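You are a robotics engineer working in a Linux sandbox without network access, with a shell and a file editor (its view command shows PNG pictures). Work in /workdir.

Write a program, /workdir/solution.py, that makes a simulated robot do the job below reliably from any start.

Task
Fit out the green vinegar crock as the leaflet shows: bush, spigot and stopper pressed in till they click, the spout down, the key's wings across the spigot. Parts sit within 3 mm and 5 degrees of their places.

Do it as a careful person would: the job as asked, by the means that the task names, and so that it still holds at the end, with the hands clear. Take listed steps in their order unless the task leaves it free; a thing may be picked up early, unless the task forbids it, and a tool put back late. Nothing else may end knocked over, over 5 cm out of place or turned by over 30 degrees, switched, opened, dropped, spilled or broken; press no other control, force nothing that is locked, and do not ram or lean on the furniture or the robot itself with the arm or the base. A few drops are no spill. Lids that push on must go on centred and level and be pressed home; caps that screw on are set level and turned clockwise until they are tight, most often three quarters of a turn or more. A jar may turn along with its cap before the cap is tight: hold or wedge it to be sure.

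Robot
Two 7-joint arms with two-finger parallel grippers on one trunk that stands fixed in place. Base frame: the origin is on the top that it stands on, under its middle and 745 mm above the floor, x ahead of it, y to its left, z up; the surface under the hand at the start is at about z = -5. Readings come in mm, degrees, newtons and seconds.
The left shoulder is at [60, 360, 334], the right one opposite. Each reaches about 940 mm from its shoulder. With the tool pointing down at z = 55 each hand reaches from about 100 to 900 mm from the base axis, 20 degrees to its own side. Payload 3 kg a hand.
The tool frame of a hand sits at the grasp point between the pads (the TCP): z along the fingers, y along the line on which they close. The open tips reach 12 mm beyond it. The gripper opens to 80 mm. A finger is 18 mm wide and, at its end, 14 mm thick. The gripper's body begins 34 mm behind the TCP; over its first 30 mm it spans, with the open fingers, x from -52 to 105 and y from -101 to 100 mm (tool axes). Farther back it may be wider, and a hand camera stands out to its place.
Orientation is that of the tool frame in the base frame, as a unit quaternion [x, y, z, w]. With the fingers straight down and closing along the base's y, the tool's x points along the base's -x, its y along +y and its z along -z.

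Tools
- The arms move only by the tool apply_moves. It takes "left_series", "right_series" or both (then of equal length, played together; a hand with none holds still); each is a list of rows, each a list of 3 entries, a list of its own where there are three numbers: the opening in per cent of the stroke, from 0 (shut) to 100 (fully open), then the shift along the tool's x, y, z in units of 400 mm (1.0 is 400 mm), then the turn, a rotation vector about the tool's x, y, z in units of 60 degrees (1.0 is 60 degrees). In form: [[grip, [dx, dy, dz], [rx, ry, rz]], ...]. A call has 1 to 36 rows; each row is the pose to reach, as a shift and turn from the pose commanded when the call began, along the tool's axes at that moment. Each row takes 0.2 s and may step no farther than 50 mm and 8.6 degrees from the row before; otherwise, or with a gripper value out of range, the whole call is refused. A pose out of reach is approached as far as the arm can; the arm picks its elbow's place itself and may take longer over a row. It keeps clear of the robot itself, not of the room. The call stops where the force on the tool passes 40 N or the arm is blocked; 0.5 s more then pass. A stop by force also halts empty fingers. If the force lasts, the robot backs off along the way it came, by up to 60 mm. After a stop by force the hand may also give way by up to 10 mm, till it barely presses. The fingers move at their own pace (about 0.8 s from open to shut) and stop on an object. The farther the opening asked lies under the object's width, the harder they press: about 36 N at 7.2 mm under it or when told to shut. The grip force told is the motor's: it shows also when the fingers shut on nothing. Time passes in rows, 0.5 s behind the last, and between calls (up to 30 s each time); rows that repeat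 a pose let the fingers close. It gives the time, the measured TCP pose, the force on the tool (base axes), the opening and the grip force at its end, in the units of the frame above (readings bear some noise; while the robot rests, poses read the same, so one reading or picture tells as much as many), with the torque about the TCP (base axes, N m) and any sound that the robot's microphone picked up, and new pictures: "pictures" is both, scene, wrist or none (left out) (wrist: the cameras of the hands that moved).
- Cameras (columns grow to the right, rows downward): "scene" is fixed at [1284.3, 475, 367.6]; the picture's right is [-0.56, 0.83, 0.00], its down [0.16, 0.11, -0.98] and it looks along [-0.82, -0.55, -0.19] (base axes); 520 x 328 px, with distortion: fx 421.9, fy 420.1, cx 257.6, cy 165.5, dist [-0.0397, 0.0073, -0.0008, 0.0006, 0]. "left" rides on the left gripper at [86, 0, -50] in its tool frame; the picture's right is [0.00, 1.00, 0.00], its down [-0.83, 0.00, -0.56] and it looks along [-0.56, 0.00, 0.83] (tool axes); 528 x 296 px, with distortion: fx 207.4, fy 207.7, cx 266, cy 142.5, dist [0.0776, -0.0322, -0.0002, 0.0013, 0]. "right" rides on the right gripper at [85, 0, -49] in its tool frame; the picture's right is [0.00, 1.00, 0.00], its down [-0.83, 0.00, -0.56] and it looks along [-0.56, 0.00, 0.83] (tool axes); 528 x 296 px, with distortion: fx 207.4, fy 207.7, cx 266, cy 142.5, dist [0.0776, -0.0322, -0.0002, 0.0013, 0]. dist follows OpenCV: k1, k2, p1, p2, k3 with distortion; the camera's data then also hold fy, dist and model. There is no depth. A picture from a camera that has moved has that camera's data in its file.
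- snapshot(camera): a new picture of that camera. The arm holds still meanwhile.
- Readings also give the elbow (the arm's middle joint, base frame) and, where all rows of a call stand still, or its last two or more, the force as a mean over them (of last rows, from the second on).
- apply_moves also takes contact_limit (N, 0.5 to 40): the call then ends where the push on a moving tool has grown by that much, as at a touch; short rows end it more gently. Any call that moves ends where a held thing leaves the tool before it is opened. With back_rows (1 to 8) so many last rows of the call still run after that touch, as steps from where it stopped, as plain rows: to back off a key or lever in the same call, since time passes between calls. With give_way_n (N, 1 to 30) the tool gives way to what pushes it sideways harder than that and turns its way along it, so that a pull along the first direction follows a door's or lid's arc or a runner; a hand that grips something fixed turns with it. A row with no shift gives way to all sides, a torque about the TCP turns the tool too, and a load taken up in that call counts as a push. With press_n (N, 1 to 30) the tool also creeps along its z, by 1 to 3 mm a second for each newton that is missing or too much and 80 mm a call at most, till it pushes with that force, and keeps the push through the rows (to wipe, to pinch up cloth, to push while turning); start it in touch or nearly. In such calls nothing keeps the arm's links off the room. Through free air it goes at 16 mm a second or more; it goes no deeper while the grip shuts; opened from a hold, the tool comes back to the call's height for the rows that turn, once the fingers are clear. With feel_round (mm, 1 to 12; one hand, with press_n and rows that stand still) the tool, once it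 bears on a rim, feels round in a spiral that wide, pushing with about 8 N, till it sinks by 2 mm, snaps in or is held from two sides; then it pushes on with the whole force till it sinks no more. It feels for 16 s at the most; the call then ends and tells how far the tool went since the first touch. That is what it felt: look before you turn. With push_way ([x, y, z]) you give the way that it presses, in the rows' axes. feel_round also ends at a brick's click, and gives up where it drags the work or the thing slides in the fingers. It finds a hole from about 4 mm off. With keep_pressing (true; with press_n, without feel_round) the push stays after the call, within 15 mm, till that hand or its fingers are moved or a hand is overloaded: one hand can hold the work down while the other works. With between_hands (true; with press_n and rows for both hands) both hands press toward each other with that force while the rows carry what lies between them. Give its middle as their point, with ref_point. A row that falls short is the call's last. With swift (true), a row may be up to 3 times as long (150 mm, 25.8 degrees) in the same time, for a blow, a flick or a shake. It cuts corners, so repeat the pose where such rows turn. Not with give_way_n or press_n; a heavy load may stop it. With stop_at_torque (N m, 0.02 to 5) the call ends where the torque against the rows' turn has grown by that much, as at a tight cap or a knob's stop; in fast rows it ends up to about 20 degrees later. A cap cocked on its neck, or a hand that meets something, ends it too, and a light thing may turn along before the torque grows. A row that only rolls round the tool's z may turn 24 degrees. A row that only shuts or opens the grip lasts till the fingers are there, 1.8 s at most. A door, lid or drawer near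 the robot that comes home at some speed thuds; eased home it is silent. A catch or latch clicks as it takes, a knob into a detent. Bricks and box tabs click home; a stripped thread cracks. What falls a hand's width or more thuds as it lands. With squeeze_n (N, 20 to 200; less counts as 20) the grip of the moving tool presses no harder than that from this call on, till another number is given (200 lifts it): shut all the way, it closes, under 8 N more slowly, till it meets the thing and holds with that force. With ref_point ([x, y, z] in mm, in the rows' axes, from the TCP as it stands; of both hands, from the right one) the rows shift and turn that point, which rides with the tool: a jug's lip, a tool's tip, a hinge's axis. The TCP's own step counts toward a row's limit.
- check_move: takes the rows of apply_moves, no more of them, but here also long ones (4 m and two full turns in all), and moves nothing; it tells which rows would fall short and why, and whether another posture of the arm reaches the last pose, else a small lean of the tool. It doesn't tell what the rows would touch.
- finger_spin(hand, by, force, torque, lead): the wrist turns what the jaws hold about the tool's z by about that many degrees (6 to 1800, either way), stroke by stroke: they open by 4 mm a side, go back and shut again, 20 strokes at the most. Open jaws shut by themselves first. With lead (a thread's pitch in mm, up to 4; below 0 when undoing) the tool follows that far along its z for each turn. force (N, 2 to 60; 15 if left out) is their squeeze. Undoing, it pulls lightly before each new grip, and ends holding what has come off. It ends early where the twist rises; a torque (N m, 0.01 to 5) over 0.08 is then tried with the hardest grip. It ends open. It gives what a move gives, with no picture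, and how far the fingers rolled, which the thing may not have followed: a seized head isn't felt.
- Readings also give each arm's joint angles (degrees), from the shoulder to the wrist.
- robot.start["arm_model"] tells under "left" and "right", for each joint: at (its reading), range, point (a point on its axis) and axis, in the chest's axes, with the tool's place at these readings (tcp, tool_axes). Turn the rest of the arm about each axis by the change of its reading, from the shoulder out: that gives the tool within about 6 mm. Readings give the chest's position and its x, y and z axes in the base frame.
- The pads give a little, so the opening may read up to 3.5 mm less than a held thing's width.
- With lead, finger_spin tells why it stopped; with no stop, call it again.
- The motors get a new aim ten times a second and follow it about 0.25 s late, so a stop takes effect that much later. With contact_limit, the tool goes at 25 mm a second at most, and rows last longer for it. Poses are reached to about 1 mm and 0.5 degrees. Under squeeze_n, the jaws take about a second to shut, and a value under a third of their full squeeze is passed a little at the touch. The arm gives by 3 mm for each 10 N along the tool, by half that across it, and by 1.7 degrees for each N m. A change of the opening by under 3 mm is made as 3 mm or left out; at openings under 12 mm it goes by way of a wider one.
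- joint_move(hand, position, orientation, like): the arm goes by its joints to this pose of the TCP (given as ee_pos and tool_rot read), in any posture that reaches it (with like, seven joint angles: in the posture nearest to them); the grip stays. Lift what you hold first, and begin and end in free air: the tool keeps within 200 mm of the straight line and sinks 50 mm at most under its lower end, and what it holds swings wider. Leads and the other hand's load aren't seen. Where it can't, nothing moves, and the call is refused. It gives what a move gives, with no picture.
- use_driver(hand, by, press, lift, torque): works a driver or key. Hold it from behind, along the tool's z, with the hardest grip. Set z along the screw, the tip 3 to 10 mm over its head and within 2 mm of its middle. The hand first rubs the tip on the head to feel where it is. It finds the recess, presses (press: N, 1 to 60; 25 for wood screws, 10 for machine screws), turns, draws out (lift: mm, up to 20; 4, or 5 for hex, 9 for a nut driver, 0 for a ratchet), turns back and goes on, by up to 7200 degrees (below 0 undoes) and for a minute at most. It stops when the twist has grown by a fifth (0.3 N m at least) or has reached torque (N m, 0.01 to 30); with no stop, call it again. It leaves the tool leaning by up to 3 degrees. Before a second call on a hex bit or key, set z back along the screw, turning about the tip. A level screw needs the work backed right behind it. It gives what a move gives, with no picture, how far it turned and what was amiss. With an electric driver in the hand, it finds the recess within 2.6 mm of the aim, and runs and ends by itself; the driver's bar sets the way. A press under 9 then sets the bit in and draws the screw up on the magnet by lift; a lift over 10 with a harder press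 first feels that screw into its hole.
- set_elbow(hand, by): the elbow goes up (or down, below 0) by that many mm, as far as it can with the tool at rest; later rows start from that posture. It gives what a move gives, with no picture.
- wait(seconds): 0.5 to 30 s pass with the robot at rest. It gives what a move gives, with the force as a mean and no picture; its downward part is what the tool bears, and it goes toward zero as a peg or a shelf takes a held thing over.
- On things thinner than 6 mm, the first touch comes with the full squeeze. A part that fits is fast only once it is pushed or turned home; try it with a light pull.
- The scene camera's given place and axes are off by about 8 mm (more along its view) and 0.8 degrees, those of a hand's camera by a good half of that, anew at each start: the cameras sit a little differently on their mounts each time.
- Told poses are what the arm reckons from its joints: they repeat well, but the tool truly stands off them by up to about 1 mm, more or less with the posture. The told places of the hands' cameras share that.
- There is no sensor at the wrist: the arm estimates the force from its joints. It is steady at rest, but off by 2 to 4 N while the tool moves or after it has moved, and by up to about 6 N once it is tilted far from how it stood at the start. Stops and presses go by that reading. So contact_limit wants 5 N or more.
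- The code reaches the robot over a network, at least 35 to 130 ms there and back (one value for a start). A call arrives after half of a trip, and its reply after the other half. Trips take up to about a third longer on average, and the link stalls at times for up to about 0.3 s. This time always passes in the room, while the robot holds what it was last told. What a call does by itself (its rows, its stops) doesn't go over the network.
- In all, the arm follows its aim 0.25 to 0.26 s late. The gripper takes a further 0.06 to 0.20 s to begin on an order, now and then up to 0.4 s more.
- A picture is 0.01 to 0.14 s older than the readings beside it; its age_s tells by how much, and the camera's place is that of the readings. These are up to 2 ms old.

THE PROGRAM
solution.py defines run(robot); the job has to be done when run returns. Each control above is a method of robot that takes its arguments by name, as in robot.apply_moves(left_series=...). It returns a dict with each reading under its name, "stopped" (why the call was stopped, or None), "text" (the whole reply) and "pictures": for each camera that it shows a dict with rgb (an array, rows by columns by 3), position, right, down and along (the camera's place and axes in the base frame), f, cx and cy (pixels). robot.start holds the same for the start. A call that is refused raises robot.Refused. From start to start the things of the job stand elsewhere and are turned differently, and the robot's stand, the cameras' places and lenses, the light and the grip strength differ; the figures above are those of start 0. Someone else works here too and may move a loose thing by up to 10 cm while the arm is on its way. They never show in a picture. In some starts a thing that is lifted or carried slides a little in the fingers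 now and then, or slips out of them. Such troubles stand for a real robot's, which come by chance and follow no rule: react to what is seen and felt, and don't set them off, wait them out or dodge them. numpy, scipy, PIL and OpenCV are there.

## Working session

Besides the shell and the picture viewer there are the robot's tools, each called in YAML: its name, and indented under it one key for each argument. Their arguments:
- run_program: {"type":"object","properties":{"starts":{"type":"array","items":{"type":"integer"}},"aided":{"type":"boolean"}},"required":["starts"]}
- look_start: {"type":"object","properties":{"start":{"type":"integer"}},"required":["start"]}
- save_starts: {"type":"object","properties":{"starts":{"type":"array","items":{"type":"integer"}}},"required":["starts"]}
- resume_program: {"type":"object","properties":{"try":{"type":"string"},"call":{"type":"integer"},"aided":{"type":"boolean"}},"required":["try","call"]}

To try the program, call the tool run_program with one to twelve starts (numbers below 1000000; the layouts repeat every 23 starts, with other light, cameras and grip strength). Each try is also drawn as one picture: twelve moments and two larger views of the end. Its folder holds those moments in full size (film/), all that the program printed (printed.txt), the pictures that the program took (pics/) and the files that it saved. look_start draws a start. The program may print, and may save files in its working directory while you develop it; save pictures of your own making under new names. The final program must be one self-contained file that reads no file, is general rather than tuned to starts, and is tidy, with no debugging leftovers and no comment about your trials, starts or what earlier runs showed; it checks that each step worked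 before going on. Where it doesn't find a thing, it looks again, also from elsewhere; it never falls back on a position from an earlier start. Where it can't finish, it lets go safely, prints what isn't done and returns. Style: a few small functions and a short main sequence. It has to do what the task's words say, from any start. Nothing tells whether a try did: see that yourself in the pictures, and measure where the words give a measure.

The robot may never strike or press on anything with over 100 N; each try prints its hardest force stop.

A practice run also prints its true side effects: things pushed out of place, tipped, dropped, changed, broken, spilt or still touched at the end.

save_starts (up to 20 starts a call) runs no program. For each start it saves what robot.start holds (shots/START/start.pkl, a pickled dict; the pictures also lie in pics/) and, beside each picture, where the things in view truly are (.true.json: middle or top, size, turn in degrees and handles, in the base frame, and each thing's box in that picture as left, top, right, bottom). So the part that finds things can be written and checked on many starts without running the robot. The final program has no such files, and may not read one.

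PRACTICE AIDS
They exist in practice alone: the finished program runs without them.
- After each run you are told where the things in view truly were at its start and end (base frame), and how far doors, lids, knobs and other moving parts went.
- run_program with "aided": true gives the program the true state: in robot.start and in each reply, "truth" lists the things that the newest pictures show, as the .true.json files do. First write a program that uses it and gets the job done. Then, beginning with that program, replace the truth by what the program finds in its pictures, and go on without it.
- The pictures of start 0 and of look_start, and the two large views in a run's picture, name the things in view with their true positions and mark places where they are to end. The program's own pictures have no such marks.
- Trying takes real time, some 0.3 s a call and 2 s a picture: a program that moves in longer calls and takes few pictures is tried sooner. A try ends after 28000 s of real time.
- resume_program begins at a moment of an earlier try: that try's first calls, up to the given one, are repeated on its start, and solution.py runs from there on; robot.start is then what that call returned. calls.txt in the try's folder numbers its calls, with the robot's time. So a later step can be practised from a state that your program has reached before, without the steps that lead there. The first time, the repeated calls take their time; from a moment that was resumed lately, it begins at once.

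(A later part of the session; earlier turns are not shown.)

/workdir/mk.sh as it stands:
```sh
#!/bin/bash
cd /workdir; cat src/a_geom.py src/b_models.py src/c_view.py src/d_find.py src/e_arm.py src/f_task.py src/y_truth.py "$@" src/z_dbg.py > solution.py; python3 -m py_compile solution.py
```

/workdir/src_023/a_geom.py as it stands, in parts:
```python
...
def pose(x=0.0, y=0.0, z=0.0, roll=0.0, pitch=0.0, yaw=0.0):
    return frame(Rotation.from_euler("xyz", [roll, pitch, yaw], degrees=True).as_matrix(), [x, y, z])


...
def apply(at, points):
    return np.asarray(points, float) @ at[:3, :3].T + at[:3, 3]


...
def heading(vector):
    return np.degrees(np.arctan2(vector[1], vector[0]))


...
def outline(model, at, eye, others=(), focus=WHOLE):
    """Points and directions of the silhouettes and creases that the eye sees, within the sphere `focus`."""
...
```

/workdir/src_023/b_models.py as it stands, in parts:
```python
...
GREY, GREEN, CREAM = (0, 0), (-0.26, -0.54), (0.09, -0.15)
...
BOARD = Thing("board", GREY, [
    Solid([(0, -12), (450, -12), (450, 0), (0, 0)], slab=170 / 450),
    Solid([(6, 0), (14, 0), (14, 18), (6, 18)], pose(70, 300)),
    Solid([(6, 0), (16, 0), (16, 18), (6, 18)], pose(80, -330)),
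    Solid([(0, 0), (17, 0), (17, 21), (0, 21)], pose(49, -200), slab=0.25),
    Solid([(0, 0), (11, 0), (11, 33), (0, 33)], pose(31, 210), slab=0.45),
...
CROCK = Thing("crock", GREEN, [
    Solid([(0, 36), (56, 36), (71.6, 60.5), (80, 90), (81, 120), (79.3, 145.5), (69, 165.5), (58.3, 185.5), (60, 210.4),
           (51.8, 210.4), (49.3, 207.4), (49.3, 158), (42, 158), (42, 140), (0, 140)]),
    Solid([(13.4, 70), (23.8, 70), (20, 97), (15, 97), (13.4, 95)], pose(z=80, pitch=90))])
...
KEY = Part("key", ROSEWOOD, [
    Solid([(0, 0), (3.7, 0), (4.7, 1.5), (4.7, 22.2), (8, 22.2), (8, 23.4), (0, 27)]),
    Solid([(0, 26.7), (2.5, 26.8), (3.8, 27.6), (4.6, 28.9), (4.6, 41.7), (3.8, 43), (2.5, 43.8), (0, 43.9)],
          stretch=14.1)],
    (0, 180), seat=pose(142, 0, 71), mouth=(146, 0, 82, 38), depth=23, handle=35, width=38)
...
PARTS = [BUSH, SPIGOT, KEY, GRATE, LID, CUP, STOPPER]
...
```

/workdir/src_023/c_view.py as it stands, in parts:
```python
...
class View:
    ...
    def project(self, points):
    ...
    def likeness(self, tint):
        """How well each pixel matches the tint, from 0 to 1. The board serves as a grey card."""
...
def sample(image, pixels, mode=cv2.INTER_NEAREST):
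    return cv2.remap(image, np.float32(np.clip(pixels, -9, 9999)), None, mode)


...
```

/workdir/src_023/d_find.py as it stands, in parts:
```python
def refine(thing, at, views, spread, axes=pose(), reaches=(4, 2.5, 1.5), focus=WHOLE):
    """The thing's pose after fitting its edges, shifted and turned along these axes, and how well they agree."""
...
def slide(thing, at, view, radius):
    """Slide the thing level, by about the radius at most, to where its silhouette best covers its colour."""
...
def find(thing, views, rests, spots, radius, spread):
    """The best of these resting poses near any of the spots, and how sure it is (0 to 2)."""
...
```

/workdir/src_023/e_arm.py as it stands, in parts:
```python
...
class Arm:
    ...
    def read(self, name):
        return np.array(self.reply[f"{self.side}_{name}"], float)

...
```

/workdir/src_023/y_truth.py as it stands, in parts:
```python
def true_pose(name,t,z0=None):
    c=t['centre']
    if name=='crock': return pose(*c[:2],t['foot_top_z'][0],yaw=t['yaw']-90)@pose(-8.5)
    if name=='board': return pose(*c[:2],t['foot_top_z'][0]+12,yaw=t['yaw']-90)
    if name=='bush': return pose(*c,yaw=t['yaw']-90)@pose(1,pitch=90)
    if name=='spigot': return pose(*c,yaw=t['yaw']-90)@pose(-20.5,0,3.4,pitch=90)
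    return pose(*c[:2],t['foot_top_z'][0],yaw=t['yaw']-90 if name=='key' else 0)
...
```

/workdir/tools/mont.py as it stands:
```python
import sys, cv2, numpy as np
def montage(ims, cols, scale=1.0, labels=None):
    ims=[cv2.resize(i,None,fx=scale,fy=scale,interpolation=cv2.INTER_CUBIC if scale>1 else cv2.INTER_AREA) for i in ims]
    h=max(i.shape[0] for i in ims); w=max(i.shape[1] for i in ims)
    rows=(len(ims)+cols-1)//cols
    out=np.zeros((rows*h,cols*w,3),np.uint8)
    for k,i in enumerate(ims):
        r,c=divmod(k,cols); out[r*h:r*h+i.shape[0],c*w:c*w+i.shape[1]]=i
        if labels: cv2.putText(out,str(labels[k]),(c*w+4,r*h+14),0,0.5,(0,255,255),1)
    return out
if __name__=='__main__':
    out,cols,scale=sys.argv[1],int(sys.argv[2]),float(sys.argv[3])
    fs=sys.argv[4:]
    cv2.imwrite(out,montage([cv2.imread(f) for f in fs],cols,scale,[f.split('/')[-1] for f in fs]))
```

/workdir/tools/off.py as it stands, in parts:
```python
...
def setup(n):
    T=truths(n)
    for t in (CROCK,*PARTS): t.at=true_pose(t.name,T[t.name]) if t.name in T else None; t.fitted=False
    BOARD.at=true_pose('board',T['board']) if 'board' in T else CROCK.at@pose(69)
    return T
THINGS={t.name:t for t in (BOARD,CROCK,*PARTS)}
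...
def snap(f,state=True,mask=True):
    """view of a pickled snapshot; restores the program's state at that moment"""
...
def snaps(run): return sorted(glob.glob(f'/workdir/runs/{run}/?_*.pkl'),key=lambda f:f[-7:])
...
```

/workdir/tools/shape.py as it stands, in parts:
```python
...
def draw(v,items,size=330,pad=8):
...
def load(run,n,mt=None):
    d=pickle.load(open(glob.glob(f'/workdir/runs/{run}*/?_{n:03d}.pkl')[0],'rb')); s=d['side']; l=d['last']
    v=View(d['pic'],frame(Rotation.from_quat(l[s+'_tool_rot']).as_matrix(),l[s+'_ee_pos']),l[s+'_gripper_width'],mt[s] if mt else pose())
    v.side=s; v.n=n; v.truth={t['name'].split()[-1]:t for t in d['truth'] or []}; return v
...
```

```bash
cd /workdir && cat src/f_task.py
```

```text
# ---------------------------------------------------------------- looking round

def loose_parts():
    return [part for part in PARTS if not part.started and not part.fitted]


def survey(arms, attempt):
    """Find the board, the crock and the loose parts, first from high up and then from closer by."""
    views = []
    for arm in arms:
        x, y = 420 + 50 * np.sin(2 * attempt), arm.shoulder[1] * (0.55 + 0.2 * (attempt % 2))
        arm.reach(pose(x, y, 460, yaw=180) @ pose(pitch=-28) @ DOWN, rest=1)
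        arm.calibrate()
        views.append(arm.look())
    BOARD.at = find_board(views)
    CROCK.at = find_crock(views)
    views = [look_at(arms, apply(BOARD.at, [0, 280, 0]), 360).look()]
    front = heading(CROCK.at[:3, 0]) + np.array([-30, 0, 30])
    close = side_views(look_at(arms, apply(CROCK.at, [30, 0, 180]), 200, yaws=front, slants=(30, 40)))
    CROCK.at, agree = measure(CROCK, around(CROCK.at, 5) + around(slide(CROCK, CROCK.at, close[0], 12)[1], 5), close)
    check(CROCK, "close", agree)
    if agree < 0.38:
        raise Lost("the crock is not seen clearly")
    BOARD.at[2, 3] = CROCK.at[2, 3]
    views += [close[0], look_at(arms, apply(BOARD.at, [0, -280, 0]), 360).look()]
    for part in loose_parts():
        part.at = None
    for part in sorted(loose_parts(), key=lambda part: -np.ptp(part.cloud, axis=0).prod()):
        part.at = find_part(part, views)
        check(part, "survey")


def search(part, arms):
    """Look for the part from one place after another."""
    for y in (200, -200, 380, -380, 0):
        part.at = find_part(part, [look_at(arms, apply(BOARD.at, [0 if y else 100, y, 0]), 300).look()])
        if part.at is not None:
            return
    raise Lost(f"the {part.name} is not in sight")


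# ---------------------------------------------------------------- planning

def seats(part):
    return [CROCK.at @ part.seat @ pose(yaw=turn) for turn in part.turns]


def plan_seating(part, arm, grasp, room):
    """The cost, the part's turn in its seat and, where the crock could slide or tip, the other hand's pose on the rim."""
    goals, best = [seat @ grasp for seat in ([part.at] if part.started else seats(part))], (np.inf, None, None)
    rims = [pose(yaw=side) @ pose(54.5, 0, 202, yaw=flip) @ pose(pitch=lean) @ DOWN
            for side in (ROUND[3:10] if part is KEY else ROUND) for flip in (90, 270) for lean in range(-30, 31, 15)]
    for cost, _, turn in itertools.islice(easiest([arm], goals, room, part.width + 14), 3):
        if part not in (BUSH, SPIGOT, KEY):
            return cost, turn, None
        if part is KEY and not part.started:
            best = min(best, (cost + 110, turn, None), key=lambda b: b[0])
        poses = [pose(z=z) @ goals[turn] @ pose(y=y) for y, z in ((0, 0), (-30, 35), (30, 35))]
        busy = np.concatenate([np.r_[hand_spheres(at, 80), arm.links(joints)]
                               for at in poses if (joints := arm.solve(at)) is not None])
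        for more, _, i in itertools.islice(easiest([arm.other], [CROCK.at @ rim for rim in rims], room, 40, busy), 1):
            best = min(best, (cost + more, turn, rims[i]), key=lambda b: b[0])
    return best


def plan_grasp(part, arms, room, to_seat=True):
    """The cost, the arm and the tool's pose on the part that suit both where it lies and where it goes."""
    choices = list(itertools.product(part.turns, range(-100, 61, 5)))
    grasps = [pose(z=part.handle, pitch=lean, yaw=turn) @ DOWN @ pose(z=-2.5) for turn, lean in choices]
    seating, best = {}, (np.inf, None, None)
    for cost, arm, i in easiest(arms, [part.at @ grasp for grasp in grasps], room, part.width + 24):
        if cost > best[0] - min((c for c in seating.values() if c < np.inf), default=0) + 40 * to_seat:
            break
        kind = arm, choices[i] if part.started else choices[i][1]
        if kind not in seating:
            seating[kind] = plan_seating(part, arm, grasps[i], room)[0] if to_seat else 0
        best = min(best, (cost + seating[kind], arm, grasps[i]), key=lambda b: b[0])
    return best


def free_place(arm):
    """A pose on the board, with much room round it, in which the arm can stand the part that it holds."""
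    room = Room(BOARD)
    spots = apply(BOARD.at, [(x, side * y, 0) for x in range(-120, 121, 30) for y in range(160, 401, 30)
                             for side in (1, -1) if x < 0 or y > 390])
    spots = sorted(spots, key=lambda spot: room.tree.query(spot + (0, 0, 30))[0])[-25:]
    places = [pose(*spot, yaw=yaw) @ pose(z=-arm.load.cloud[:, 2].min()) for spot in spots for yaw in ROUND]
    for _, _, i in easiest([arm], [place @ inv(arm.hold) for place in places], Room()):
        return places[i]
    raise Trouble(f"there is no room to put the {arm.load.name} down")


# ---------------------------------------------------------------- handling

def take(arm, goal, width):
    """Come down on the goal and shut the fingers on something that wide."""
    if arm.move(pose(z=25) @ goal, goal, step=3, contact_limit=8):
        arm.missed.append(goal)
        raise Trouble(f"the {arm.side} hand met something on its way down")
    arm.move(grip=0, rest=5, squeeze_n=60)
    if abs(arm.read("gripper_width") - width) > 4:
        raise Trouble(f"the {arm.side} hand did not get a proper grip")
    arm.tare()


def let_go(arm, out=(0, 0, 0)):
    arm.load = None
    arm.move(grip=arm.read("gripper_width") + 16, rest=4)
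    away = pose(*np.multiply(out, 12)) @ arm.tool
    arm.move(away, pose(z=50) @ away, step=12)
    arm.move(grip=80, rest=2)


def pick(part, arms, to_seat=True):
    """Take the part, following it if it is moved meanwhile; gives the arm that holds it."""
    for _ in range(4):
        if part.at is None:
            part.started = False
            search(part, arms)
        cost, arm, grasp = plan_grasp(part, arms, Room(part), to_seat)
        if arm is None:
            raise Trouble(f"no hand can take the {part.name} as it lies")
        note("plan", part.name, cost, arm.side, angle(grasp[:3, 2], [0, 0, -1]))
        park(arm.other)
        planned = part.at @ grasp
        travel(arm, pose(z=75) @ planned, grip=80)
        views = side_views(arm)
        part.at = track(part, views)
        check(part, "hover")
        if part.at is None:
            part.at = None if part.started else find_part(part, views[1:])
        elif gap(planned, part.at @ grasp) < 15 and norm(turn_between(planned, part.at @ grasp)) < 20:
            arm.reach(pose(z=35) @ part.at @ grasp, grip=part.width + 24, step=15, rest=2)
            views.append(arm.look())
            if (at := track(part, views[2:])) is not None and gap(part.at, at) < 4:
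                part.at, _ = measure(part, [part.at], views)
                check(part, "near")
                break
    else:
        raise Trouble(f"the {part.name} does not stay put")
    take(arm, part.at @ grasp, part.width)
    hold = inv(arm.tool) @ part.at
    arm.load, arm.hold, arm.origin = part, pose(y=-apply(hold, [0, 0, part.handle])[1]) @ hold, part.at
    if not part.started:
        part.at = None
        arm.seen, agree = in_hand(part, [arm.hold], [arm.look()], arm.mount)[0]
        note("held closed", (arm.seen - arm.hold)[:3, 3], agree)
        arm.reach(pose(z=50) @ arm.tool, step=12)
    return arm


def put_down(arm, place):
    part, goal = arm.load, place @ inv(arm.hold)
    travel(arm, pose(z=35) @ goal)
    arm.move(pose(z=-3) @ goal, step=2, contact_limit=5)
    let_go(arm)
    part.at = place


def make_room(part, arms):
    """If the part cannot be taken for its seat, set aside the loose part that is in the way."""
    if part.at is not None and plan_grasp(part, arms, Room(part))[1] is None:
        others = [other for other in loose_parts() if other.at is not None and other is not part]
        for other in sorted(others, key=lambda other: gap(other.at, part.at)):
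            if plan_grasp(part, arms, Room(part, other))[1] is not None:
                arm = pick(other, arms, to_seat=False)
                return put_down(arm, free_place(arm))


def follow_slide(arm, views):
    """Note where the held part now sits if it has slid in the fingers; tells by how much it has turned."""
    slides = [pose(x, 0, z, pitch=pitch) for x in (0, -5, 5) for z in (0, -4, 4, 8) for pitch in (0, -12, 12)]
    fits = in_hand(arm.load, [slid @ arm.seen for slid in slides], views, arm.mount)
    seen, _ = max([(fits[0][0], fits[0][1] + 0.12), *fits], key=lambda fit: fit[1])
    slid = seen @ inv(arm.seen)
    note("slid", slid[:3, 3], turn_between(pose(), slid), fits[0][1], _)
    turn = norm(turn_between(pose(), slid))
    if gap(pose(), slid) > 2 or turn > 3:
        arm.hold, arm.seen = slid @ arm.hold, seen
    return turn


def steady_crock(arm, rim):
    """Pinch the crock's rim."""
    goal = CROCK.at @ rim
    travel(arm, pose(z=45) @ goal, grip=40, rest=1)
    at, agree = measure(CROCK, around(CROCK.at, 4), [arm.look()], LID.mouth, yaw=0)
    check(CROCK, "rim", agree, (at - CROCK.at)[:3, 3], at=at)
    if gap(at, CROCK.at) > 10 or agree < 0.25:
        raise Lost("the crock is not where it was")
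    take(arm, blend(goal, at @ rim, 0.5), 11)


def press(arm, way, force, limit, until=lambda: False):
    """Inch along the way, by the limit at most and giving way to the sides, until the push is that force."""
    start = arm.tool
    for _ in range(40):
        felt = arm.read("wrist_force") - arm.rest_force
        missing, sideways = force + felt @ way, felt - (felt @ way) * way
        if abs(missing) < 2.5 or until() or abs((arm.tool - start)[:3, 3] @ way) > limit:
            break
        shift = way * np.clip(missing / 4, -3, 1.4) + sideways / 10 * (norm(sideways) > 4.5)
        if stopped := arm.move(pose(*shift) @ arm.tool, rest=2):
            raise Trouble(stopped)
    note("press", force, missing, _, sideways)
    return missing < 2.5


def short(arm):
    """How far the held part still stands out of its seat."""
    return (inv(seats(arm.load)[0]) @ arm.tool @ arm.hold)[2, 3]


def enter(arm, seat):
    """Bring the held part into the mouth of its seat, feeling for the hole if it lands on the rim."""
    part, goal, way = arm.load, seat @ inv(arm.hold), -seat[:3, 2]
    before = pose(*-way * (part.depth + 5)) @ goal
    arm.reach(before, step=12, within=0.8)
    check(part, "before", at=arm.tool @ arm.hold, look=arm)
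    arm.tare()
    arm.move(pose(*way * 3) @ goal, step=2.5, contact_limit=7)
    note("short", short(arm))
    if short(arm) > part.depth - 7:
        press(arm, way, 10, 6)
    if short(arm) > part.depth - 5:
        arm.move(rest=8, press_n=8, feel_round=4, push_way=(way @ goal[:3, :3]).tolist())
        press(arm, way, 10, 6)
    if short(arm) > part.depth - 5:
        arm.move(pose(*-way * 10) @ arm.tool, before, pose(z=35) @ before, step=8)
        raise Trouble(f"the {part.name} did not find its hole")
    part.at, part.started = arm.tool @ arm.hold, True


def press_home(arm, steadied, again):
    """Push the held part in while the other hand bears on the crock; tells whether it went home."""
    part, way = arm.load, -seats(arm.load)[0][:3, 2]

    def clicked():
        return "snap" in arm.heard or (steadied and "snap" in arm.other.heard)

    if steadied:
        press(arm.other, DOWN[:3, 2], 22, 8)
    firm = press(arm, way, 33 if part.snaps else 10 if part is KEY and not steadied else 20, short(arm) + 7, clicked)
    press(arm, way, 2, 12)
    note("short", short(arm), arm.heard)
    if steadied:
        press(arm.other, DOWN[:3, 2], 0, 3)
    part.at = arm.tool @ arm.hold
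    return clicked() or (firm and short(arm) < 1.5 and (again or not part.snaps))


def looks_seated(part, views):
    """Whether the pictures show the part in its seat and turned the right way."""
    seat = min(seats(part), key=lambda seat: norm(turn_between(seat, part.at)))
    at, agree = max((refine(part, start, views, [2, 2, 2, 1, 1, 5], seat) for start in (seat, part.at)),
                    key=lambda fit: fit[1])
    note("seated", (inv(seat) @ at)[:3, 3], turn_between(seat, at), agree)
    check(part, "nominal", at=seat)
    return True


def insert(arm):
    """Bring the held part to its seat, press it home and let go of it."""
    part, again = arm.load, arm.load.started
    _, turn, rim = plan_seating(part, arm, inv(arm.hold), Room(part))
    if turn is None:
        raise Trouble(f"the hands have no room to fit the {part.name}")
    if not again:
        travel(arm, pose(z=35) @ seats(part)[turn] @ pose(z=part.depth + 10) @ inv(arm.hold))
    if rim is not None:
        steady_crock(arm.other, rim)
    if not again:
        views = side_views(arm)
        if follow_slide(arm, views) > 5:
            raise Trouble(f"the {part.name} has turned in the fingers")
        track_crock(views, part.mouth)
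        enter(arm, seats(part)[turn])
    home = press_home(arm, rim is not None, again)
    let_go(arm, part.at[:3, 2])
    if home and looks_seated(part, side_views(arm)):
        CROCK.model += [Solid(solid.profile, part.seat @ solid.at, solid.slab, solid.stretch) for solid in part.model]
        part.at, part.fitted = None, True
    if rim is not None:
        park(arm)
        let_go(arm.other)


def clear_hands(arms, keep=None):
    """Let go of everything but the part to keep, putting a loose part back first, and move the free hands away."""
    for arm in arms:
        if (arm.load.started if arm.load else arm.tool[2, 3] < 350):
            let_go(arm)
    for arm in sorted(arms, key=lambda arm: (arm.load is not None, -arm.tool[2, 3])):
        if arm.load not in (None, keep):
            put_down(arm, arm.origin)
        if arm.load is None and BOARD.at is not None:
            park(arm)


# ---------------------------------------------------------------- the job

def fit(part, arms):
    """Fit the part, starting afresh after each trouble; tells whether it is home."""
    lost = CROCK.at is None
    for attempt in range(7):
        try:
            if attempt:
                clear_hands(arms, keep=part if attempt % 3 and not lost else None)
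            if lost:
                survey(arms, attempt)
                lost = False
            if not any(arm.load for arm in arms):
                make_room(part, arms)
                pick(part, arms)
            insert(next(arm for arm in arms if arm.load))
        except (Trouble, arms[0].robot.Refused) as trouble:
            print(f"{part.name}: {trouble}")
            note("TROUBLE", trouble)
            lost = lost or isinstance(trouble, Lost)
        if part.fitted:
            return True
    return False


def run(robot):
    arms = left, right = Arm(robot, "left"), Arm(robot, "right")
    left.other, right.other = right, left
    for part in PARTS:
        note("=====", part.name)
        if not fit(part, arms):
            print("Not fitted:", ", ".join(part.name for part in PARTS if not part.fitted))
            break
    try:
        clear_hands(arms)
    except (Trouble, robot.Refused) as trouble:
        print(f"The hands are not parked: {trouble}")
```

```bash
cd /workdir && cat src/y_truth.py src/z_dbg.py; echo ------; cat tools/off.py; echo -----; cat /tmp/drop.py; echo ----; cat lg lf; cat tools/sub.py; ls runs | tail -30; nproc; free -g; df -h . | tail -1
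```

```text
def true_pose(name,t,z0=None):
    c=t['centre']
    if name=='crock': return pose(*c[:2],t['foot_top_z'][0],yaw=t['yaw']-90)@pose(-8.5)
    if name=='board': return pose(*c[:2],t['foot_top_z'][0]+12,yaw=t['yaw']-90)
    if name=='bush': return pose(*c,yaw=t['yaw']-90)@pose(1,pitch=90)
    if name=='spigot': return pose(*c,yaw=t['yaw']-90)@pose(-20.5,0,3.4,pitch=90)
    return pose(*c[:2],t['foot_top_z'][0],yaw=t['yaw']-90 if name=='key' else 0)
def check(thing,label,*more,at=None,look=None):
    if look is not None and _spy.truth: look.look()
    at=thing.at if at is None else at
    if at is None: return note('CHECK',label,thing.name,'none')
    if thing.name not in _spy.fresh: return note('CHECK',label,thing.name,'at',at[:3,3],*more)
    t=_spy.truth[thing.name]; mid={'crock':[8.2,0,105],'bush':[0,0,-1],'spigot':[3.4,0,20.5],'key':[0,0,22],'grate':[0,0,26],'lid':[0,0,20],'cup':[0,0,32],'stopper':[0,0,18.5]}[thing.name]
    e=apply(at,mid)-t['centre']; yaw=heading(at[:3,2] if thing.name in('bush','spigot') else at[:3,0])
    note('CHECK',label,thing.name,'err',e.round(1),*(['yaw',round((yaw-t['yaw']+180)%180-90,1)] if thing.name in('crock','bush','spigot','key') else []),'tilt',t['tilt'],*more)

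# ---- development harness (never part of the final program)
import pickle as _pk, traceback as _tb, re as _re
class _Spy:
    def __init__(s, r): s.r=r; s.start=r.start; s.Refused=r.Refused; s.n=0; s.log=open('log.txt','w'); s.truth={}; s.see(r.start); s.last=r.start
    def see(s, rep):
        if rep.get('truth') or not hasattr(s,'fresh'): s.fresh=[t['name'].split()[-1] for t in rep.get('truth') or []]
        for t in rep.get('truth') or []:
            k=t['name'].split()[-1]; o=s.truth.get(k); s.truth[k]=t
            P={p.name:p for p in PARTS}.get(k)
            if o and k not in('flap','board') and norm(np.subtract(o['centre'],t['centre']))>4 and not (P and (P.at is None or P.started) and s.n>34):
                s.log.write(f"# MOVED {k} {o['centre']} -> {t['centre']} yaw {o['yaw']}->{t['yaw']} tilt {t['tilt']}\n")
    def __getattr__(s, name):
        f=getattr(s.r,name)
        def call(**k):
            rep=f(**k); s.n+=1; s.see(rep)
            side='left' if 'left_series' in k or 'left' in (k.get('hand'),k.get('camera')) else 'right'
            o={a:(np.round(b,2).tolist() if isinstance(b,list) else b) for a,b in k.items() if 'series' not in a}
            line=f'{s.n} {name} {side} {o}'
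            if side+'_ee_pos' in rep:
                s.last=rep
                line+=f" t={rep['t']} p={rep[side+'_ee_pos']} F={rep[side+'_wrist_force']} w={rep[side+'_gripper_width']}/{rep[side+'_gripper_force']} q={np.round(rep[side+'_joint angles']).astype(int).tolist()}"
            extra=[l for l in rep['text'].split('\n') if not _re.match(r't:|left_|right_|chest|taken|\w+ joints allow',l)]
            s.log.write(line+' '+' | '.join(extra)+'\n'); s.log.flush()
            if name=='snapshot':
                _pk.dump(dict(pic=rep['pictures'][k['camera']],truth=rep.get('truth'),side=side,state=dict(at={t.name:t.at for t in (BOARD,CROCK,*PARTS)},started=[p.name for p in PARTS if p.started],mount=_arms[side].mount,hold=_arms[side].hold,load=_arms[side].load and _arms[side].load.name),last={a:b for a,b in s.last.items() if a not in('pictures','truth')}),open(f'{side[0]}_{s.n:03d}.pkl','wb'))
            return rep
        return call
def note(*a):
    _spy.log.write('# '+' '.join(str(np.round(x,2)) if isinstance(x,(np.ndarray,float,np.floating)) else str(x) for x in a)+'\n'); _spy.log.flush()
_run=run
_arms={}; _init=Arm.__init__
def _init2(s,r,side): _init(s,r,side); _arms[side]=s
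Arm.__init__=_init2
def run(robot):
    global _spy
    _spy=_Spy(robot)
    np.set_printoptions(suppress=True,linewidth=200)
    try: _run(_spy)
    except Exception as e: print(' < '.join(f'{f.name}:{f.lineno}' for f in _tb.extract_tb(e.__traceback__)[:0:-1]), repr(e)[:300])
------
import sys; sys.path.insert(0,'/workdir/tools')
from shape import *
import shape
class R:
    def __init__(s,n): s.start=pickle.load(open(f'/workdir/shots/{n}/start.pkl','rb'))
def mkarms(n):
    r=R(n); l,rr=Arm(r,'left'),Arm(r,'right'); l.other,rr.other=rr,l; return l,rr
def truths(n):
    T={}
    for f in glob.glob(f'/workdir/shots/{n}/pics/*.true.json'):
        for t in json.load(open(f))['things']:
            k=t['name'].split()[-1]
            if k=='board' and 'crock' not in t['name']: continue
            if t['name'] in ('spigot key','round wooden grate','stoneware lid','filling cup','cork bush','boxwood spigot','knobbed stopper','stoneware crock','leaflet','crock parts board'): T[k]=t
    return T
def setup(n):
    T=truths(n)
    for t in (CROCK,*PARTS): t.at=true_pose(t.name,T[t.name]) if t.name in T else None; t.fitted=False
    BOARD.at=true_pose('board',T['board']) if 'board' in T else CROCK.at@pose(69)
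    return T
THINGS={t.name:t for t in (BOARD,CROCK,*PARTS)}
NAMES=('spigot key','round wooden grate','stoneware lid','filling cup','cork bush','boxwood spigot','knobbed stopper','stoneware crock','crock parts board')
def snap(f,state=True,mask=True):
    """view of a pickled snapshot; restores the program's state at that moment"""
    if not f.endswith('.pkl'): r,n=f.split(':'); f=glob.glob(f'/workdir/runs/{r}/?_{int(n):03d}.pkl')[0]
    d=pickle.load(open(f,'rb')); s=d['side']; l=d['last']; st=d['state']
    if state:
        for k,a in st['at'].items(): THINGS[k].at=a
        for p in PARTS: p.started=p.fitted=p.name in st['started']
    ld=THINGS.get(st['load'])
    v=View(d['pic'],frame(Rotation.from_quat(l[s+'_tool_rot']).as_matrix(),l[s+'_ee_pos']),l[s+'_gripper_width'],pose() if st['mount'] is None else st['mount'],ld if mask else None,st['hold'])
    v.side=s; v.n=int(f[-7:-4]); v.truth={t['name'].split()[-1]:t for t in d['truth'] or [] if t['name'] in NAMES}; v.ld=ld; v.hold=st['hold']; v.mount=st['mount']; v.f=f; v.last=l; return v
def snaps(run): return sorted(glob.glob(f'/workdir/runs/{run}/?_*.pkl'),key=lambda f:f[-7:])
import re
def events(runs,pat):
    """(run, match, numbers of the preceding snapshots)"""
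    for run in runs:
        ns=[]
        for l in open(f'/workdir/runs/{run}/log.txt'):
            if re.match(r'\d+ snapshot',l): ns.append(int(l.split()[0]))
            m=re.match(pat,l)
            if m: yield run,m,ns[:]
def allruns(*pre): return [p.split('/')[-1] for q in pre for p in sorted(glob.glob(f'/workdir/runs/{q}*'))]
def plot(sets,out='/workdir/v/f3.png'):
    im=np.full((480,1000,3),255,np.uint8)
    for f in (lambda p:(int(270-p[1]*.38),int(400-p[0]*.38)),lambda p:(int(640+p[0]*.38),int(400-p[2]*.38))):
        for t in (BOARD,CROCK,*PARTS):
            if t.at is not None:
                for p in apply(t.at,t.cloud[::3]): cv2.circle(im,f(p),0,(0,120,0))
        for S,c in zip(sets,((255,0,0),(0,0,255),(0,170,200),(150,150,150))):
            for s in S: cv2.circle(im,f(s),int(s[3]*.38),c,1,cv2.LINE_AA)
    cv2.imwrite(out,im)
-----

def run(robot):
    arms = left, right = Arm(robot, "left"), Arm(robot, "right")
    left.other, right.other = right, left
    survey(arms, 0); rng=np.random.default_rng(int(CROCK.at[0,3]*10))
    for part in (CUP, STOPPER, KEY, SPIGOT, BUSH):
        try:
            arm=pick(part, arms, to_seat=False); o=arm.origin[:3,3]
            arm.load=None
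            arm.move(pose(*rng.uniform(-25,25,2),rng.uniform(0,30))@arm.tool@pose(pitch=rng.uniform(-12,12)),grip=80,step=8,rest=8)
            side_views(look_at(arms,o,230))
            t=_spy.truth[part.name]; print(part.name,part.name in _spy.fresh,np.round(np.subtract(t['centre'],[*o[:2],BOARD.at[2,3]])),t['tilt'],np.round(np.array(t['foot_top_z'])-BOARD.at[2,3]),end=' | '); note('FALLEN',part.name,o)
        except Trouble as e: print(e); clear_hands(arms)
----
#!/bin/bash
# short view of a run's log: ./lg RUN_startN [regex] [width]
grep -hE "${2:-^#|heard|stopped|out of reach|feel_round}" /workdir/runs/$1/log.txt | sed -E 's/apply_moves //; s/, .push_way.: \[[^]]*\]//; s/; the commanded pose.*//; s/the force on the tool changed by as much as was asked/TOUCH/; s/ +/ /g; s/CHECK //; s/stops so far: [0-9]+, the hardest at [0-9]+ N( \| )?//; s/the force on the tool passed its limit at/LIMIT/; s/\(the readings.*//; s/ \((left|right) hand\)//'"; s/'//g" | cut -c1-${3:-260}
#!/bin/bash
# filtered log
/workdir/lg $1 '^#|heard|LIMIT|reach|feel|left the' ${2:-170} | grep -vE "^# (travel|find |survey|hover|track|held aim|rim |in hand|after|mount|board|crock|close|press [02] |press 22)" | sed -E 's/ q=\[[^]]*\]//'
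def sub(f,a,b,n=1):
    f='/workdir/src/'+f+'.py' if '/' not in f else f
    s=open(f).read(); assert a in s,(f,a); open(f,'w').write(s.replace(a,b,n))
def swap(f,start,end,new):
    f='/workdir/src/'+f+'.py' if '/' not in f else f
    s=open(f).read(); a=s.index(start); b=s.index(end,a+1) if end else len(s); open(f,'w').write(s[:a]+new+s[b:])
015_start3
016_start0
016_start3
017_start0
017_start3
018_start0
019_start3
020_start0
021_start0
021_start5
022_start1
022_start10
022_start12
022_start2
022_start4
022_start5
022_start6
022_start9
023_start0
023_start1
023_start10
023_start12
023_start5
023_start9
024_start13
024_start14
024_start15
024_start18
024_start3
024_start7
2
               total        used        free      shared  buff/cache   available
Mem:               3           0           3           0           0           3
Swap:              0           0           0
/dev/vda        252G  2.7G   79G   4% /
```

```bash
cd /workdir && cat tools/shape.py; ./mk.sh; for r in 024_start14 024_start13; do echo == $r; ./lg $r '^#' 160 | grep -v travel | head -70; done
```

```text
import sys,pickle,glob; sys.path.insert(0,'/workdir/tools')
from mont import montage
note=print
from scipy.optimize import least_squares
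for f in ('a_geom','b_models','c_view','d_find','e_arm','f_task','y_truth'): exec(open(f'/workdir/src/{f}.py').read())
def mount(x): return frame(Rotation.from_rotvec(x[3:],degrees=True).as_matrix(),x[:3])
def oldview(n,x,run='005_start2'):
    d=pickle.load(open(f'/workdir/runs/{run}/{n}.pkl','rb')); return View(d['pic'],frame(d['pose'][1],d['pose'][0]),80,mount(np.array(x)))
def draw(v,items,size=330,pad=8):
    P=[]
    for model,at in items:
        p,a=outline(model,at,v.eye,[i for i in items if i[0] is not model]); P.append(v.project(apply(at,p)))
    lo=P[0].min(0).clip(0,[528,296]); hi=P[0].max(0).clip(0,[528,296]); c=(lo+hi)/2; h=(hi-lo).max()/2+pad; s=size/2/h
    M=np.array([[s,0,size/2-s*c[0]],[0,s,size/2-s*c[1]]])
    im=cv2.warpAffine(np.ascontiguousarray(v.lens['rgb'][:,:,::-1]),M,(size,size),flags=cv2.INTER_CUBIC); im=(255*(im/255.)**0.7).astype(np.uint8)
    for q in np.concatenate(P): cv2.circle(im,tuple(int(t) for t in np.round((q.clip(-999,999)@M[:,:2].T+M[:,2])*8)),6,(255,0,255),-1,cv2.LINE_AA,3)
    return im
def shapefit(build,par,views,free,reaches=(5,3,2,1.5,1.5),prior=3):
    """build(par)->(model, pose or list of poses per view)"""
    par=dict(par)
    for reach in reaches:
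        def ed(par):
            m,at=build(par); E=np.concatenate([s.edges for s in m]); return m,(at if isinstance(at,list) else [at]*len(views)),E
        m,ats,E=ed(par); D=[]
        for k in free:
            for e in (1e-3,-1e-3,1e-5):
                m2,a2,E2=ed({**par,k:par[k]+e})
                if len(E2)==len(E): break
            D.append((a2,E2,e))
        from scipy.spatial import cKDTree
        tree=cKDTree(E[:,0]); J=[];r=[];w=[]
        for i,v in enumerate(views):
            at=ats[i]; p,a=outline(m,at,v.eye); idx=tree.query(p)[1]; W=apply(at,p); px=v.project(W); n=v.across(W,a@at[:3,:3].T)
            off,cl=v.edges_near(px,n,reach); r.append(off); w.append(cl)
            J.append(np.array([((v.project(apply(a2[i],E2[idx,0]))-px)*n).sum(1)/e for a2,E2,e in D]).T)
        J=np.concatenate(J);r=np.concatenate(r);w=np.concatenate(w)
        s=least_squares(lambda x:np.r_[w*(J@x-r),x/prior],np.zeros(len(free)),loss='cauchy',f_scale=reach/3)
        for k,d in zip(free,s.x): par[k]+=d
    print({k:round(float(par[k]),1) for k in free},'med',np.median(abs(r[w>0.5])).round(2))
    return par
def load(run,n,mt=None):
    d=pickle.load(open(glob.glob(f'/workdir/runs/{run}*/?_{n:03d}.pkl')[0],'rb')); s=d['side']; l=d['last']
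    v=View(d['pic'],frame(Rotation.from_quat(l[s+'_tool_rot']).as_matrix(),l[s+'_ee_pos']),l[s+'_gripper_width'],mt[s] if mt else pose())
    v.side=s; v.n=n; v.truth={t['name'].split()[-1]:t for t in d['truth'] or []}; return v
import json
def startview(s,h):
    d=pickle.load(open(f'/workdir/shots/{s}/start.pkl','rb')); a=(d['pictures'][h],frame(Rotation.from_quat(d[h+'_tool_rot']).as_matrix(),d[h+'_ee_pos']),d[h+'_gripper_width'])
    v=View(*a,find_mount([a])); v.truth={t['name'].split()[-1]:t for t in json.load(open(f'/workdir/shots/{s}/pics/000_{h}.true.json'))['things']}; return v
np.set_printoptions(suppress=True,precision=2,linewidth=200)
== 024_start14
# mount [ 0.73 3.04 5.82 0. -0. -0.68] 1.6 1.13
# mount [ 1.99 0.83 1.21 0. 0. -0.14] 1.64 1.39
# board 0.29
== 024_start13
# mount [ 0.22 -3.65 4.78 0. -0. 0.01] 1.58 1.33
# mount [ 0.66 -0.44 -5.69 0. -0. -0.09] 1.65 1.4
# board 0.45
# crock 1.56
# close crock err [-0.8 0.2 0.8] yaw 0.1 tilt 90 0.71
# find lid 1.58
# survey lid err [1.8 0.3 0.8] tilt 0
# find grate 1.34
# survey grate err [-0. 2.1 0.8] tilt 0
# find cup 1.65
# survey cup err [0.4 0.5 0.8] tilt 0
# find spigot 1.72
# survey spigot err [1.4 1.6 0.4] yaw -0.1 tilt 90
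# find stopper 1.46
# survey stopper err [2.1 1.5 1.3] tilt 0
# find bush 1.67
# survey bush err [0.2 1.2 0.8] yaw -1.0 tilt 90
# find key 0.83
# survey key none
# plan cup 54.49 right 45.0
# track cup 0.9 0.82
# hover cup err [-0.1 -0.6 0.6] tilt 0
# track cup 0.9 0.77
# near cup err [ 0.1 -0.6 0.4] tilt 0
# held closed [ 0.05 -0.06 0.11] 0.76
# FALLEN cup [ 307.11 -262.62 10.43]
# plan stopper 77.92 left 55.0
# track stopper 0.73 0.78
# hover stopper err [1.1 0.2 1.6] tilt 0
# track stopper 0.74 0.9
# near stopper err [0.9 0.2 2.4] tilt 0
# held closed [-0.2 -0.11 0.05] 0.82
# FALLEN stopper [388.92 185.2 11.89]
# find key 0.77
# find key 0.72
# find key 0.71
# find key 0.77
# find key 0.75
# plan spigot 36.86 left 90.0
# track spigot 0.9 0.75
# hover spigot err [ 0.3 0.8 -0.1] yaw 0.1 tilt 90
# track spigot 0.84 0.73
# near spigot err [ 0.3 0.8 -0.2] yaw 0.2 tilt 90
# held closed [ 0.9 -0.09 0.31] 0.62
# FALLEN spigot [582.99 219.57 42.23]
# plan bush 37.82 right 90.0
# track bush 0.94 0.79
# hover bush err [ 0.6 -0.1 0. ] yaw -0.5 tilt 90
# track bush 0.88 0.83
# near bush err [ 0.6 -0.1 0.1] yaw -0.3 tilt 90
# held closed [-0.16 0.1 -0.32] 0.7
# FALLEN bush [ 541.55 -187.23 32.06]
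```

View /workdir/start0/pics/000_scene.png

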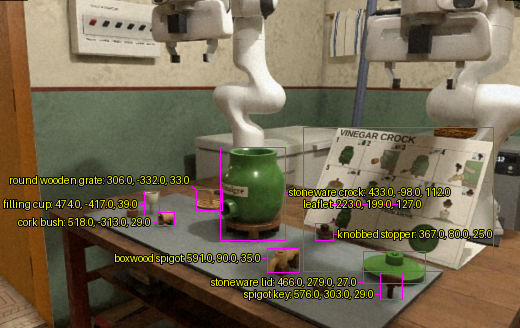

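```bash
cd /workdir && cat tools/mont.py && cat > /tmp/k1.py <<'E'
exec(open('/workdir/tools/off.py').read())
shape.note=lambda *a:None; shape.check=lambda *a,**k:None
ims=[]
for run in ['024_start13','024_start15','024_start7','024_start18','024_start3','023_start0','023_start1','023_start5']:
    k=0
    for f in snaps(run):
        d=pickle.load(open(f,'rb'))
        if d['state']['at']['crock'] is None or d['state']['load']: continue
        v=snap(f)
        if 'key' not in v.truth or v.truth['key']['tilt']>5: continue
        at=true_pose('key',v.truth['key'])
        if at[2,3]>30: continue
        px=v.project(apply(at,[0,0,35]))
        if not (10<px[0]<518 and 10<px[1]<286) or not v.clear[int(px[1]),int(px[0])]: continue
        a,ag=refine(KEY,at,[v],[5,5,0,0,0,10]); c=slide(KEY,a,v,0)[0]
        pts=v.project(apply(a,[(0,y,z) for y in range(-10,11,2) for z in (33,36,39)]))[None]
        card = v.project(apply(BOARD.at, np.mgrid[-165:166:5, -445:446:5, 0:1].reshape(3, -1).T))[None]
        g=np.median(sample(v.tint,card)[sample(v.likeness(GREY),card)>0.3],0)
        print(run,v.n,v.side,round(norm(v.eye-at[:3,3])),'cover %.2f agree %.2f'%(c,ag),np.median(sample(v.lens['rgb'],pts)[0],0),np.median(sample(v.tint,pts)[0],0)-g)
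        if k<3: ims.append(draw(v,[(KEY.model,a)],size=200,pad=14))
        k+=1
        if k>=5: break
montage(ims,6,'/workdir/v/a.png') if False else None
cv2.imwrite('/workdir/v/a.png',np.vstack([np.hstack((ims+[np.zeros_like(ims[0])]*6)[i:i+6]) for i in range(0,len(ims),6)]))
E
OMP_NUM_THREADS=1 python3 /tmp/k1.py
```

```text
import sys, cv2, numpy as np
def montage(ims, cols, scale=1.0, labels=None):
    ims=[cv2.resize(i,None,fx=scale,fy=scale,interpolation=cv2.INTER_CUBIC if scale>1 else cv2.INTER_AREA) for i in ims]
    h=max(i.shape[0] for i in ims); w=max(i.shape[1] for i in ims)
    rows=(len(ims)+cols-1)//cols
    out=np.zeros((rows*h,cols*w,3),np.uint8)
    for k,i in enumerate(ims):
        r,c=divmod(k,cols); out[r*h:r*h+i.shape[0],c*w:c*w+i.shape[1]]=i
        if labels: cv2.putText(out,str(labels[k]),(c*w+4,r*h+14),0,0.5,(0,255,255),1)
    return out
if __name__=='__main__':
    out,cols,scale=sys.argv[1],int(sys.argv[2]),float(sys.argv[3])
    fs=sys.argv[4:]
    cv2.imwrite(out,montage([cv2.imread(f) for f in fs],cols,scale,[f.split('/')[-1] for f in fs]))
024_start13 21 left 424 cover 0.25 agree 0.90 [93. 66. 50.] [ 0.29 -0.16]
024_start13 81 left 351 cover 0.50 agree 0.88 [51. 34. 23.] [ 0.28 -0.17]
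024_start13 100 left 191 cover 0.68 agree 0.71 [69. 42. 23.] [ 0.39 -0.33]
024_start15 21 left 393 cover 0.33 agree 0.59 [76. 57. 41.] [ 0.29 -0.18]
024_start15 29 right 482 cover 0.13 agree 0.81 [67. 42. 25.] [ 0.38 -0.28]
024_start15 77 left 384 cover 0.30 agree 0.64 [90. 66. 48.] [ 0.29 -0.19]
024_start15 80 left 255 cover 0.30 agree 0.78 [48. 29. 14.] [ 0.39 -0.33]
024_start15 85 left 384 cover 0.24 agree 0.68 [93. 68. 49.] [ 0.31 -0.2 ]
024_start7 21 left 441 cover 0.33 agree 0.80 [140.  97.  73.] [ 0.32 -0.2 ]
024_start7 110 left 335 cover 0.57 agree 0.81 [79. 48. 28.] [ 0.36 -0.28]
024_start18 20 left 359 cover 0.75 agree 0.92 [79. 60. 45.] [ 0.26 -0.14]
024_start18 25 right 474 cover 0.58 agree 0.93 [56. 41. 30.] [ 0.24 -0.16]
024_start18 27 right 449 cover 0.54 agree 0.92 [55. 43. 30.] [ 0.24 -0.15]
024_start18 71 right 242 cover 0.68 agree 0.93 [61. 43. 27.] [ 0.31 -0.23]
024_start18 73 right 251 cover 0.58 agree 0.88 [61. 44. 32.] [ 0.26 -0.16]
024_start3 21 left 383 cover 0.52 agree 0.88 [92. 74. 62.] [ 0.21 -0.1 ]
024_start3 26 right 561 cover 0.63 agree 0.82 [67. 43. 28.] [ 0.31 -0.23]
024_start3 28 right 519 cover 0.67 agree 0.82 [68. 44. 29.] [ 0.31 -0.21]
024_start3 76 left 179 cover 0.63 agree 0.77 [57. 43. 32.] [ 0.3  -0.15]
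024_start3 78 left 177 cover 0.73 agree 0.79 [38. 24. 14.] [ 0.35 -0.24]
023_start0 21 left 394 cover 0.39 agree 0.86 [95. 75. 59.] [ 0.24 -0.13]
023_start0 27 right 615 cover 0.39 agree 0.73 [113.  78.  56.] [ 0.29 -0.19]
023_start0 29 right 575 cover 0.44 agree 0.71 [107.  74.  52.] [ 0.3 -0.2]
023_start0 81 right 509 cover 0.28 agree 0.85 [97. 66. 43.] [ 0.31 -0.24]
023_start0 83 right 543 cover 0.33 agree 0.83 [89. 63. 44.] [ 0.28 -0.22]
023_start1 20 left 396 cover 0.64 agree 0.94 [124.  93.  75.] [ 0.23 -0.11]
023_start1 26 right 583 cover 0.44 agree 0.65 [93. 64. 46.] [ 0.31 -0.2 ]
023_start1 28 right 546 cover 0.48 agree 0.71 [90. 62. 43.] [ 0.29 -0.2 ]
023_start1 65 left 483 cover 0.53 agree 0.86 [84. 62. 46.] [ 0.27 -0.17]
023_start1 99 right 473 cover 0.29 agree 0.82 [64. 41. 31.] [ 0.3  -0.18]
023_start5 20 left 355 cover 0.73 agree 0.97 [91. 73. 58.] [ 0.21 -0.11]
023_start5 48 left 454 cover 0.55 agree 0.89 [89. 65. 44.] [ 0.3  -0.21]
023_start5 96 right 207 cover 0.79 agree 0.93 [45. 29. 17.] [ 0.3  -0.22]
023_start5 98 right 185 cover 0.73 agree 0.93 [41. 26. 15.] [ 0.31 -0.22]
023_start5 101 right 172 cover 0.72 agree 0.89 [33. 20.  9.] [ 0.32 -0.28]
```

View /workdir/v/a.png

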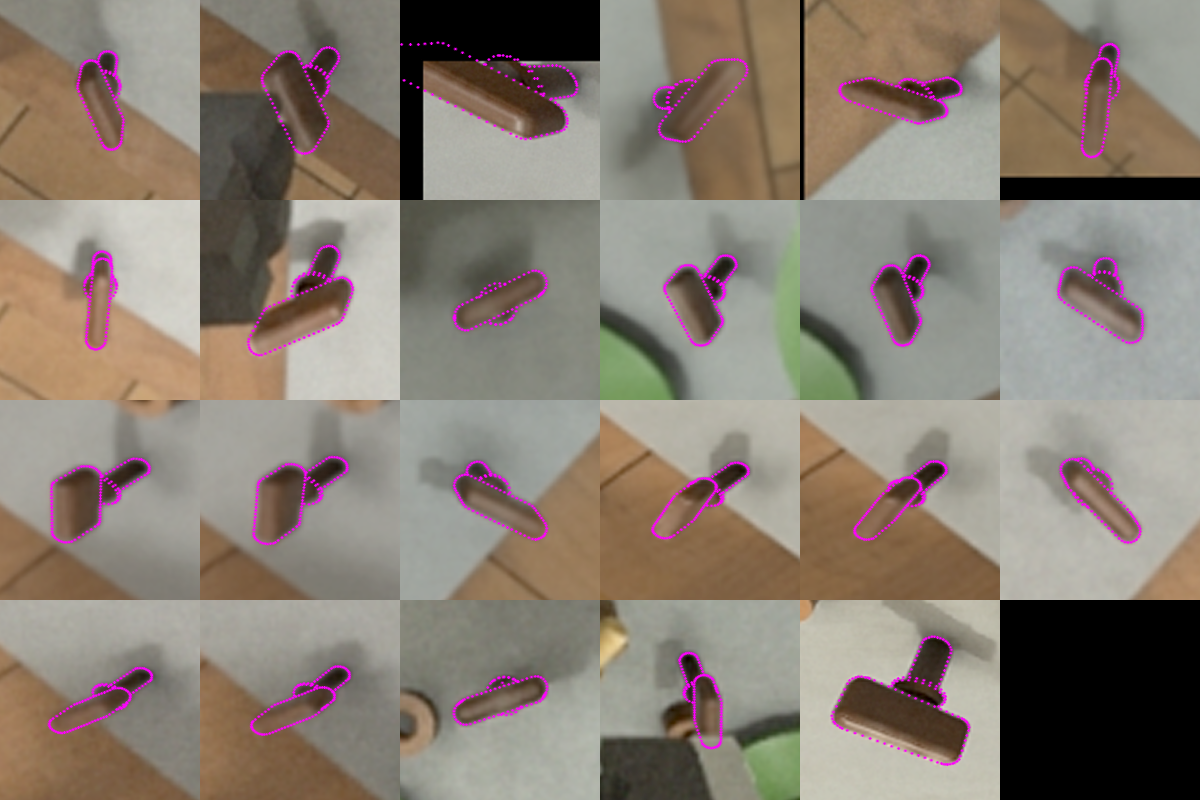

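```bash
cd /workdir && ls shots | tr '\n' ' '; cat > /tmp/k2.py <<'E'
exec(open('/workdir/tools/off.py').read())
shape.note=lambda *a:None; shape.check=lambda *a,**k:None
P={p.name:[] for p in (CROCK,*PARTS)}
for n in range(23):
    T=setup(n)
    print(n,BOARD.at[:3,3].round(),round(heading(BOARD.at[:3,0])),end=' | ')
    for p in (CROCK,*PARTS):
        if p.at is not None: P[p.name].append((inv(BOARD.at)@p.at)[:2,3])
print()
for k,v in P.items(): print(k,len(v),np.min(v,0).round(),np.max(v,0).round())
vs=[snap(f) for f in snaps('024_start14')]
vs=[vs[3],vs[7]]
for t in THINGS.values(): t.at=None
rests = [pose(z=7, yaw=yaw) for yaw in range(-90, 90, 3)]
at,s=find(BOARD, vs, rests, [(450, 0)], 350, [20, 20, 0, 0, 0, 3]); print(s)
at, agree = refine(BOARD, at, vs, [20, 20, 5, 0, 0, 3], reaches=(12, 6, 3, 1.5)); print(at[:3,3],heading(at[:3,0]),agree,[slide(BOARD,at,v,0)[0] for v in vs], vs[0].truth['board'])
ims=[]
for v in vs:
    im=np.ascontiguousarray(v.lens['rgb'][:,:,::-1]); p,_=outline(BOARD.model,at,v.eye)
    for q in v.project(apply(at,p)): cv2.circle(im,np.int32(q),1,(255,0,255),-1)
    ims.append(im)
cv2.imwrite('/workdir/v/a.png',np.hstack(ims))
E
OMP_NUM_THREADS=1 python3 /tmp/k2.py
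```

```text
0 1 10 11 12 13 14 15 16 17 18 19 2 20 21 22 23 24 25 3 4 5 6 7 8 9 0 [ 493. -107.    7.] -9 | 1 [529. -47.   5.] -7 | 2 [512. -60.  10.] -12 | 3 [530. -58.   5.] -7 | 4 [443.  22.   9.] -48 | 5 [453.  12.  11.] -51 | 6 [435.  41.   3.] -46 | 7 [460.  31.   4.] -34 | 8 [425.  15.  10.] -43 | 9 [486. -77.   4.] -14 | 10 [ 514. -203.    8.] -2 | 11 [465.   7.   9.] -45 | 12 [491. -59.   2.] -12 | 13 [510.  17.  10.] -8 | 14 [ 505. -198.   12.] -1 | 15 [505. -45.   6.] -15 | 16 [396.  56.   6.] -38 | 17 [ 497. -214.   10.] -4 | 18 [ 465. -167.    7.] -12 | 19 [451. -10.   9.] -49 | 20 [446.  20.  11.] -49 | 21 [441.   3.   5.] -46 | 22 [474. -81.  10.] -13 | 
crock 23 [-70.  -1.] [-68.   1.]
bush 23 [  56. -201.] [  60. -199.]
spigot 23 [ 43. 209.] [ 48. 211.]
key 23 [-157.  230.] [162. 418.]
grate 22 [-166. -430.] [ 146. -227.]
lid 23 [-115.  304.] [ 90. 430.]
cup 23 [-164. -429.] [ 150. -240.]
stopper 23 [-154. -126.] [-50. 229.]
1.1756753
[ 506.81 -197.92   15.18] -1.6005607828396078 0.28837243 [0.6074079275131226, 0.7119070291519165] {'name': 'crock parts board', 'centre': [505.0, -198.0, 22.0], 'size': [900.0, 340.0, 45.0], 'yaw': 89.0, 'tilt': 0, 'foot_top_z': [0.0, 45.0]}
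```

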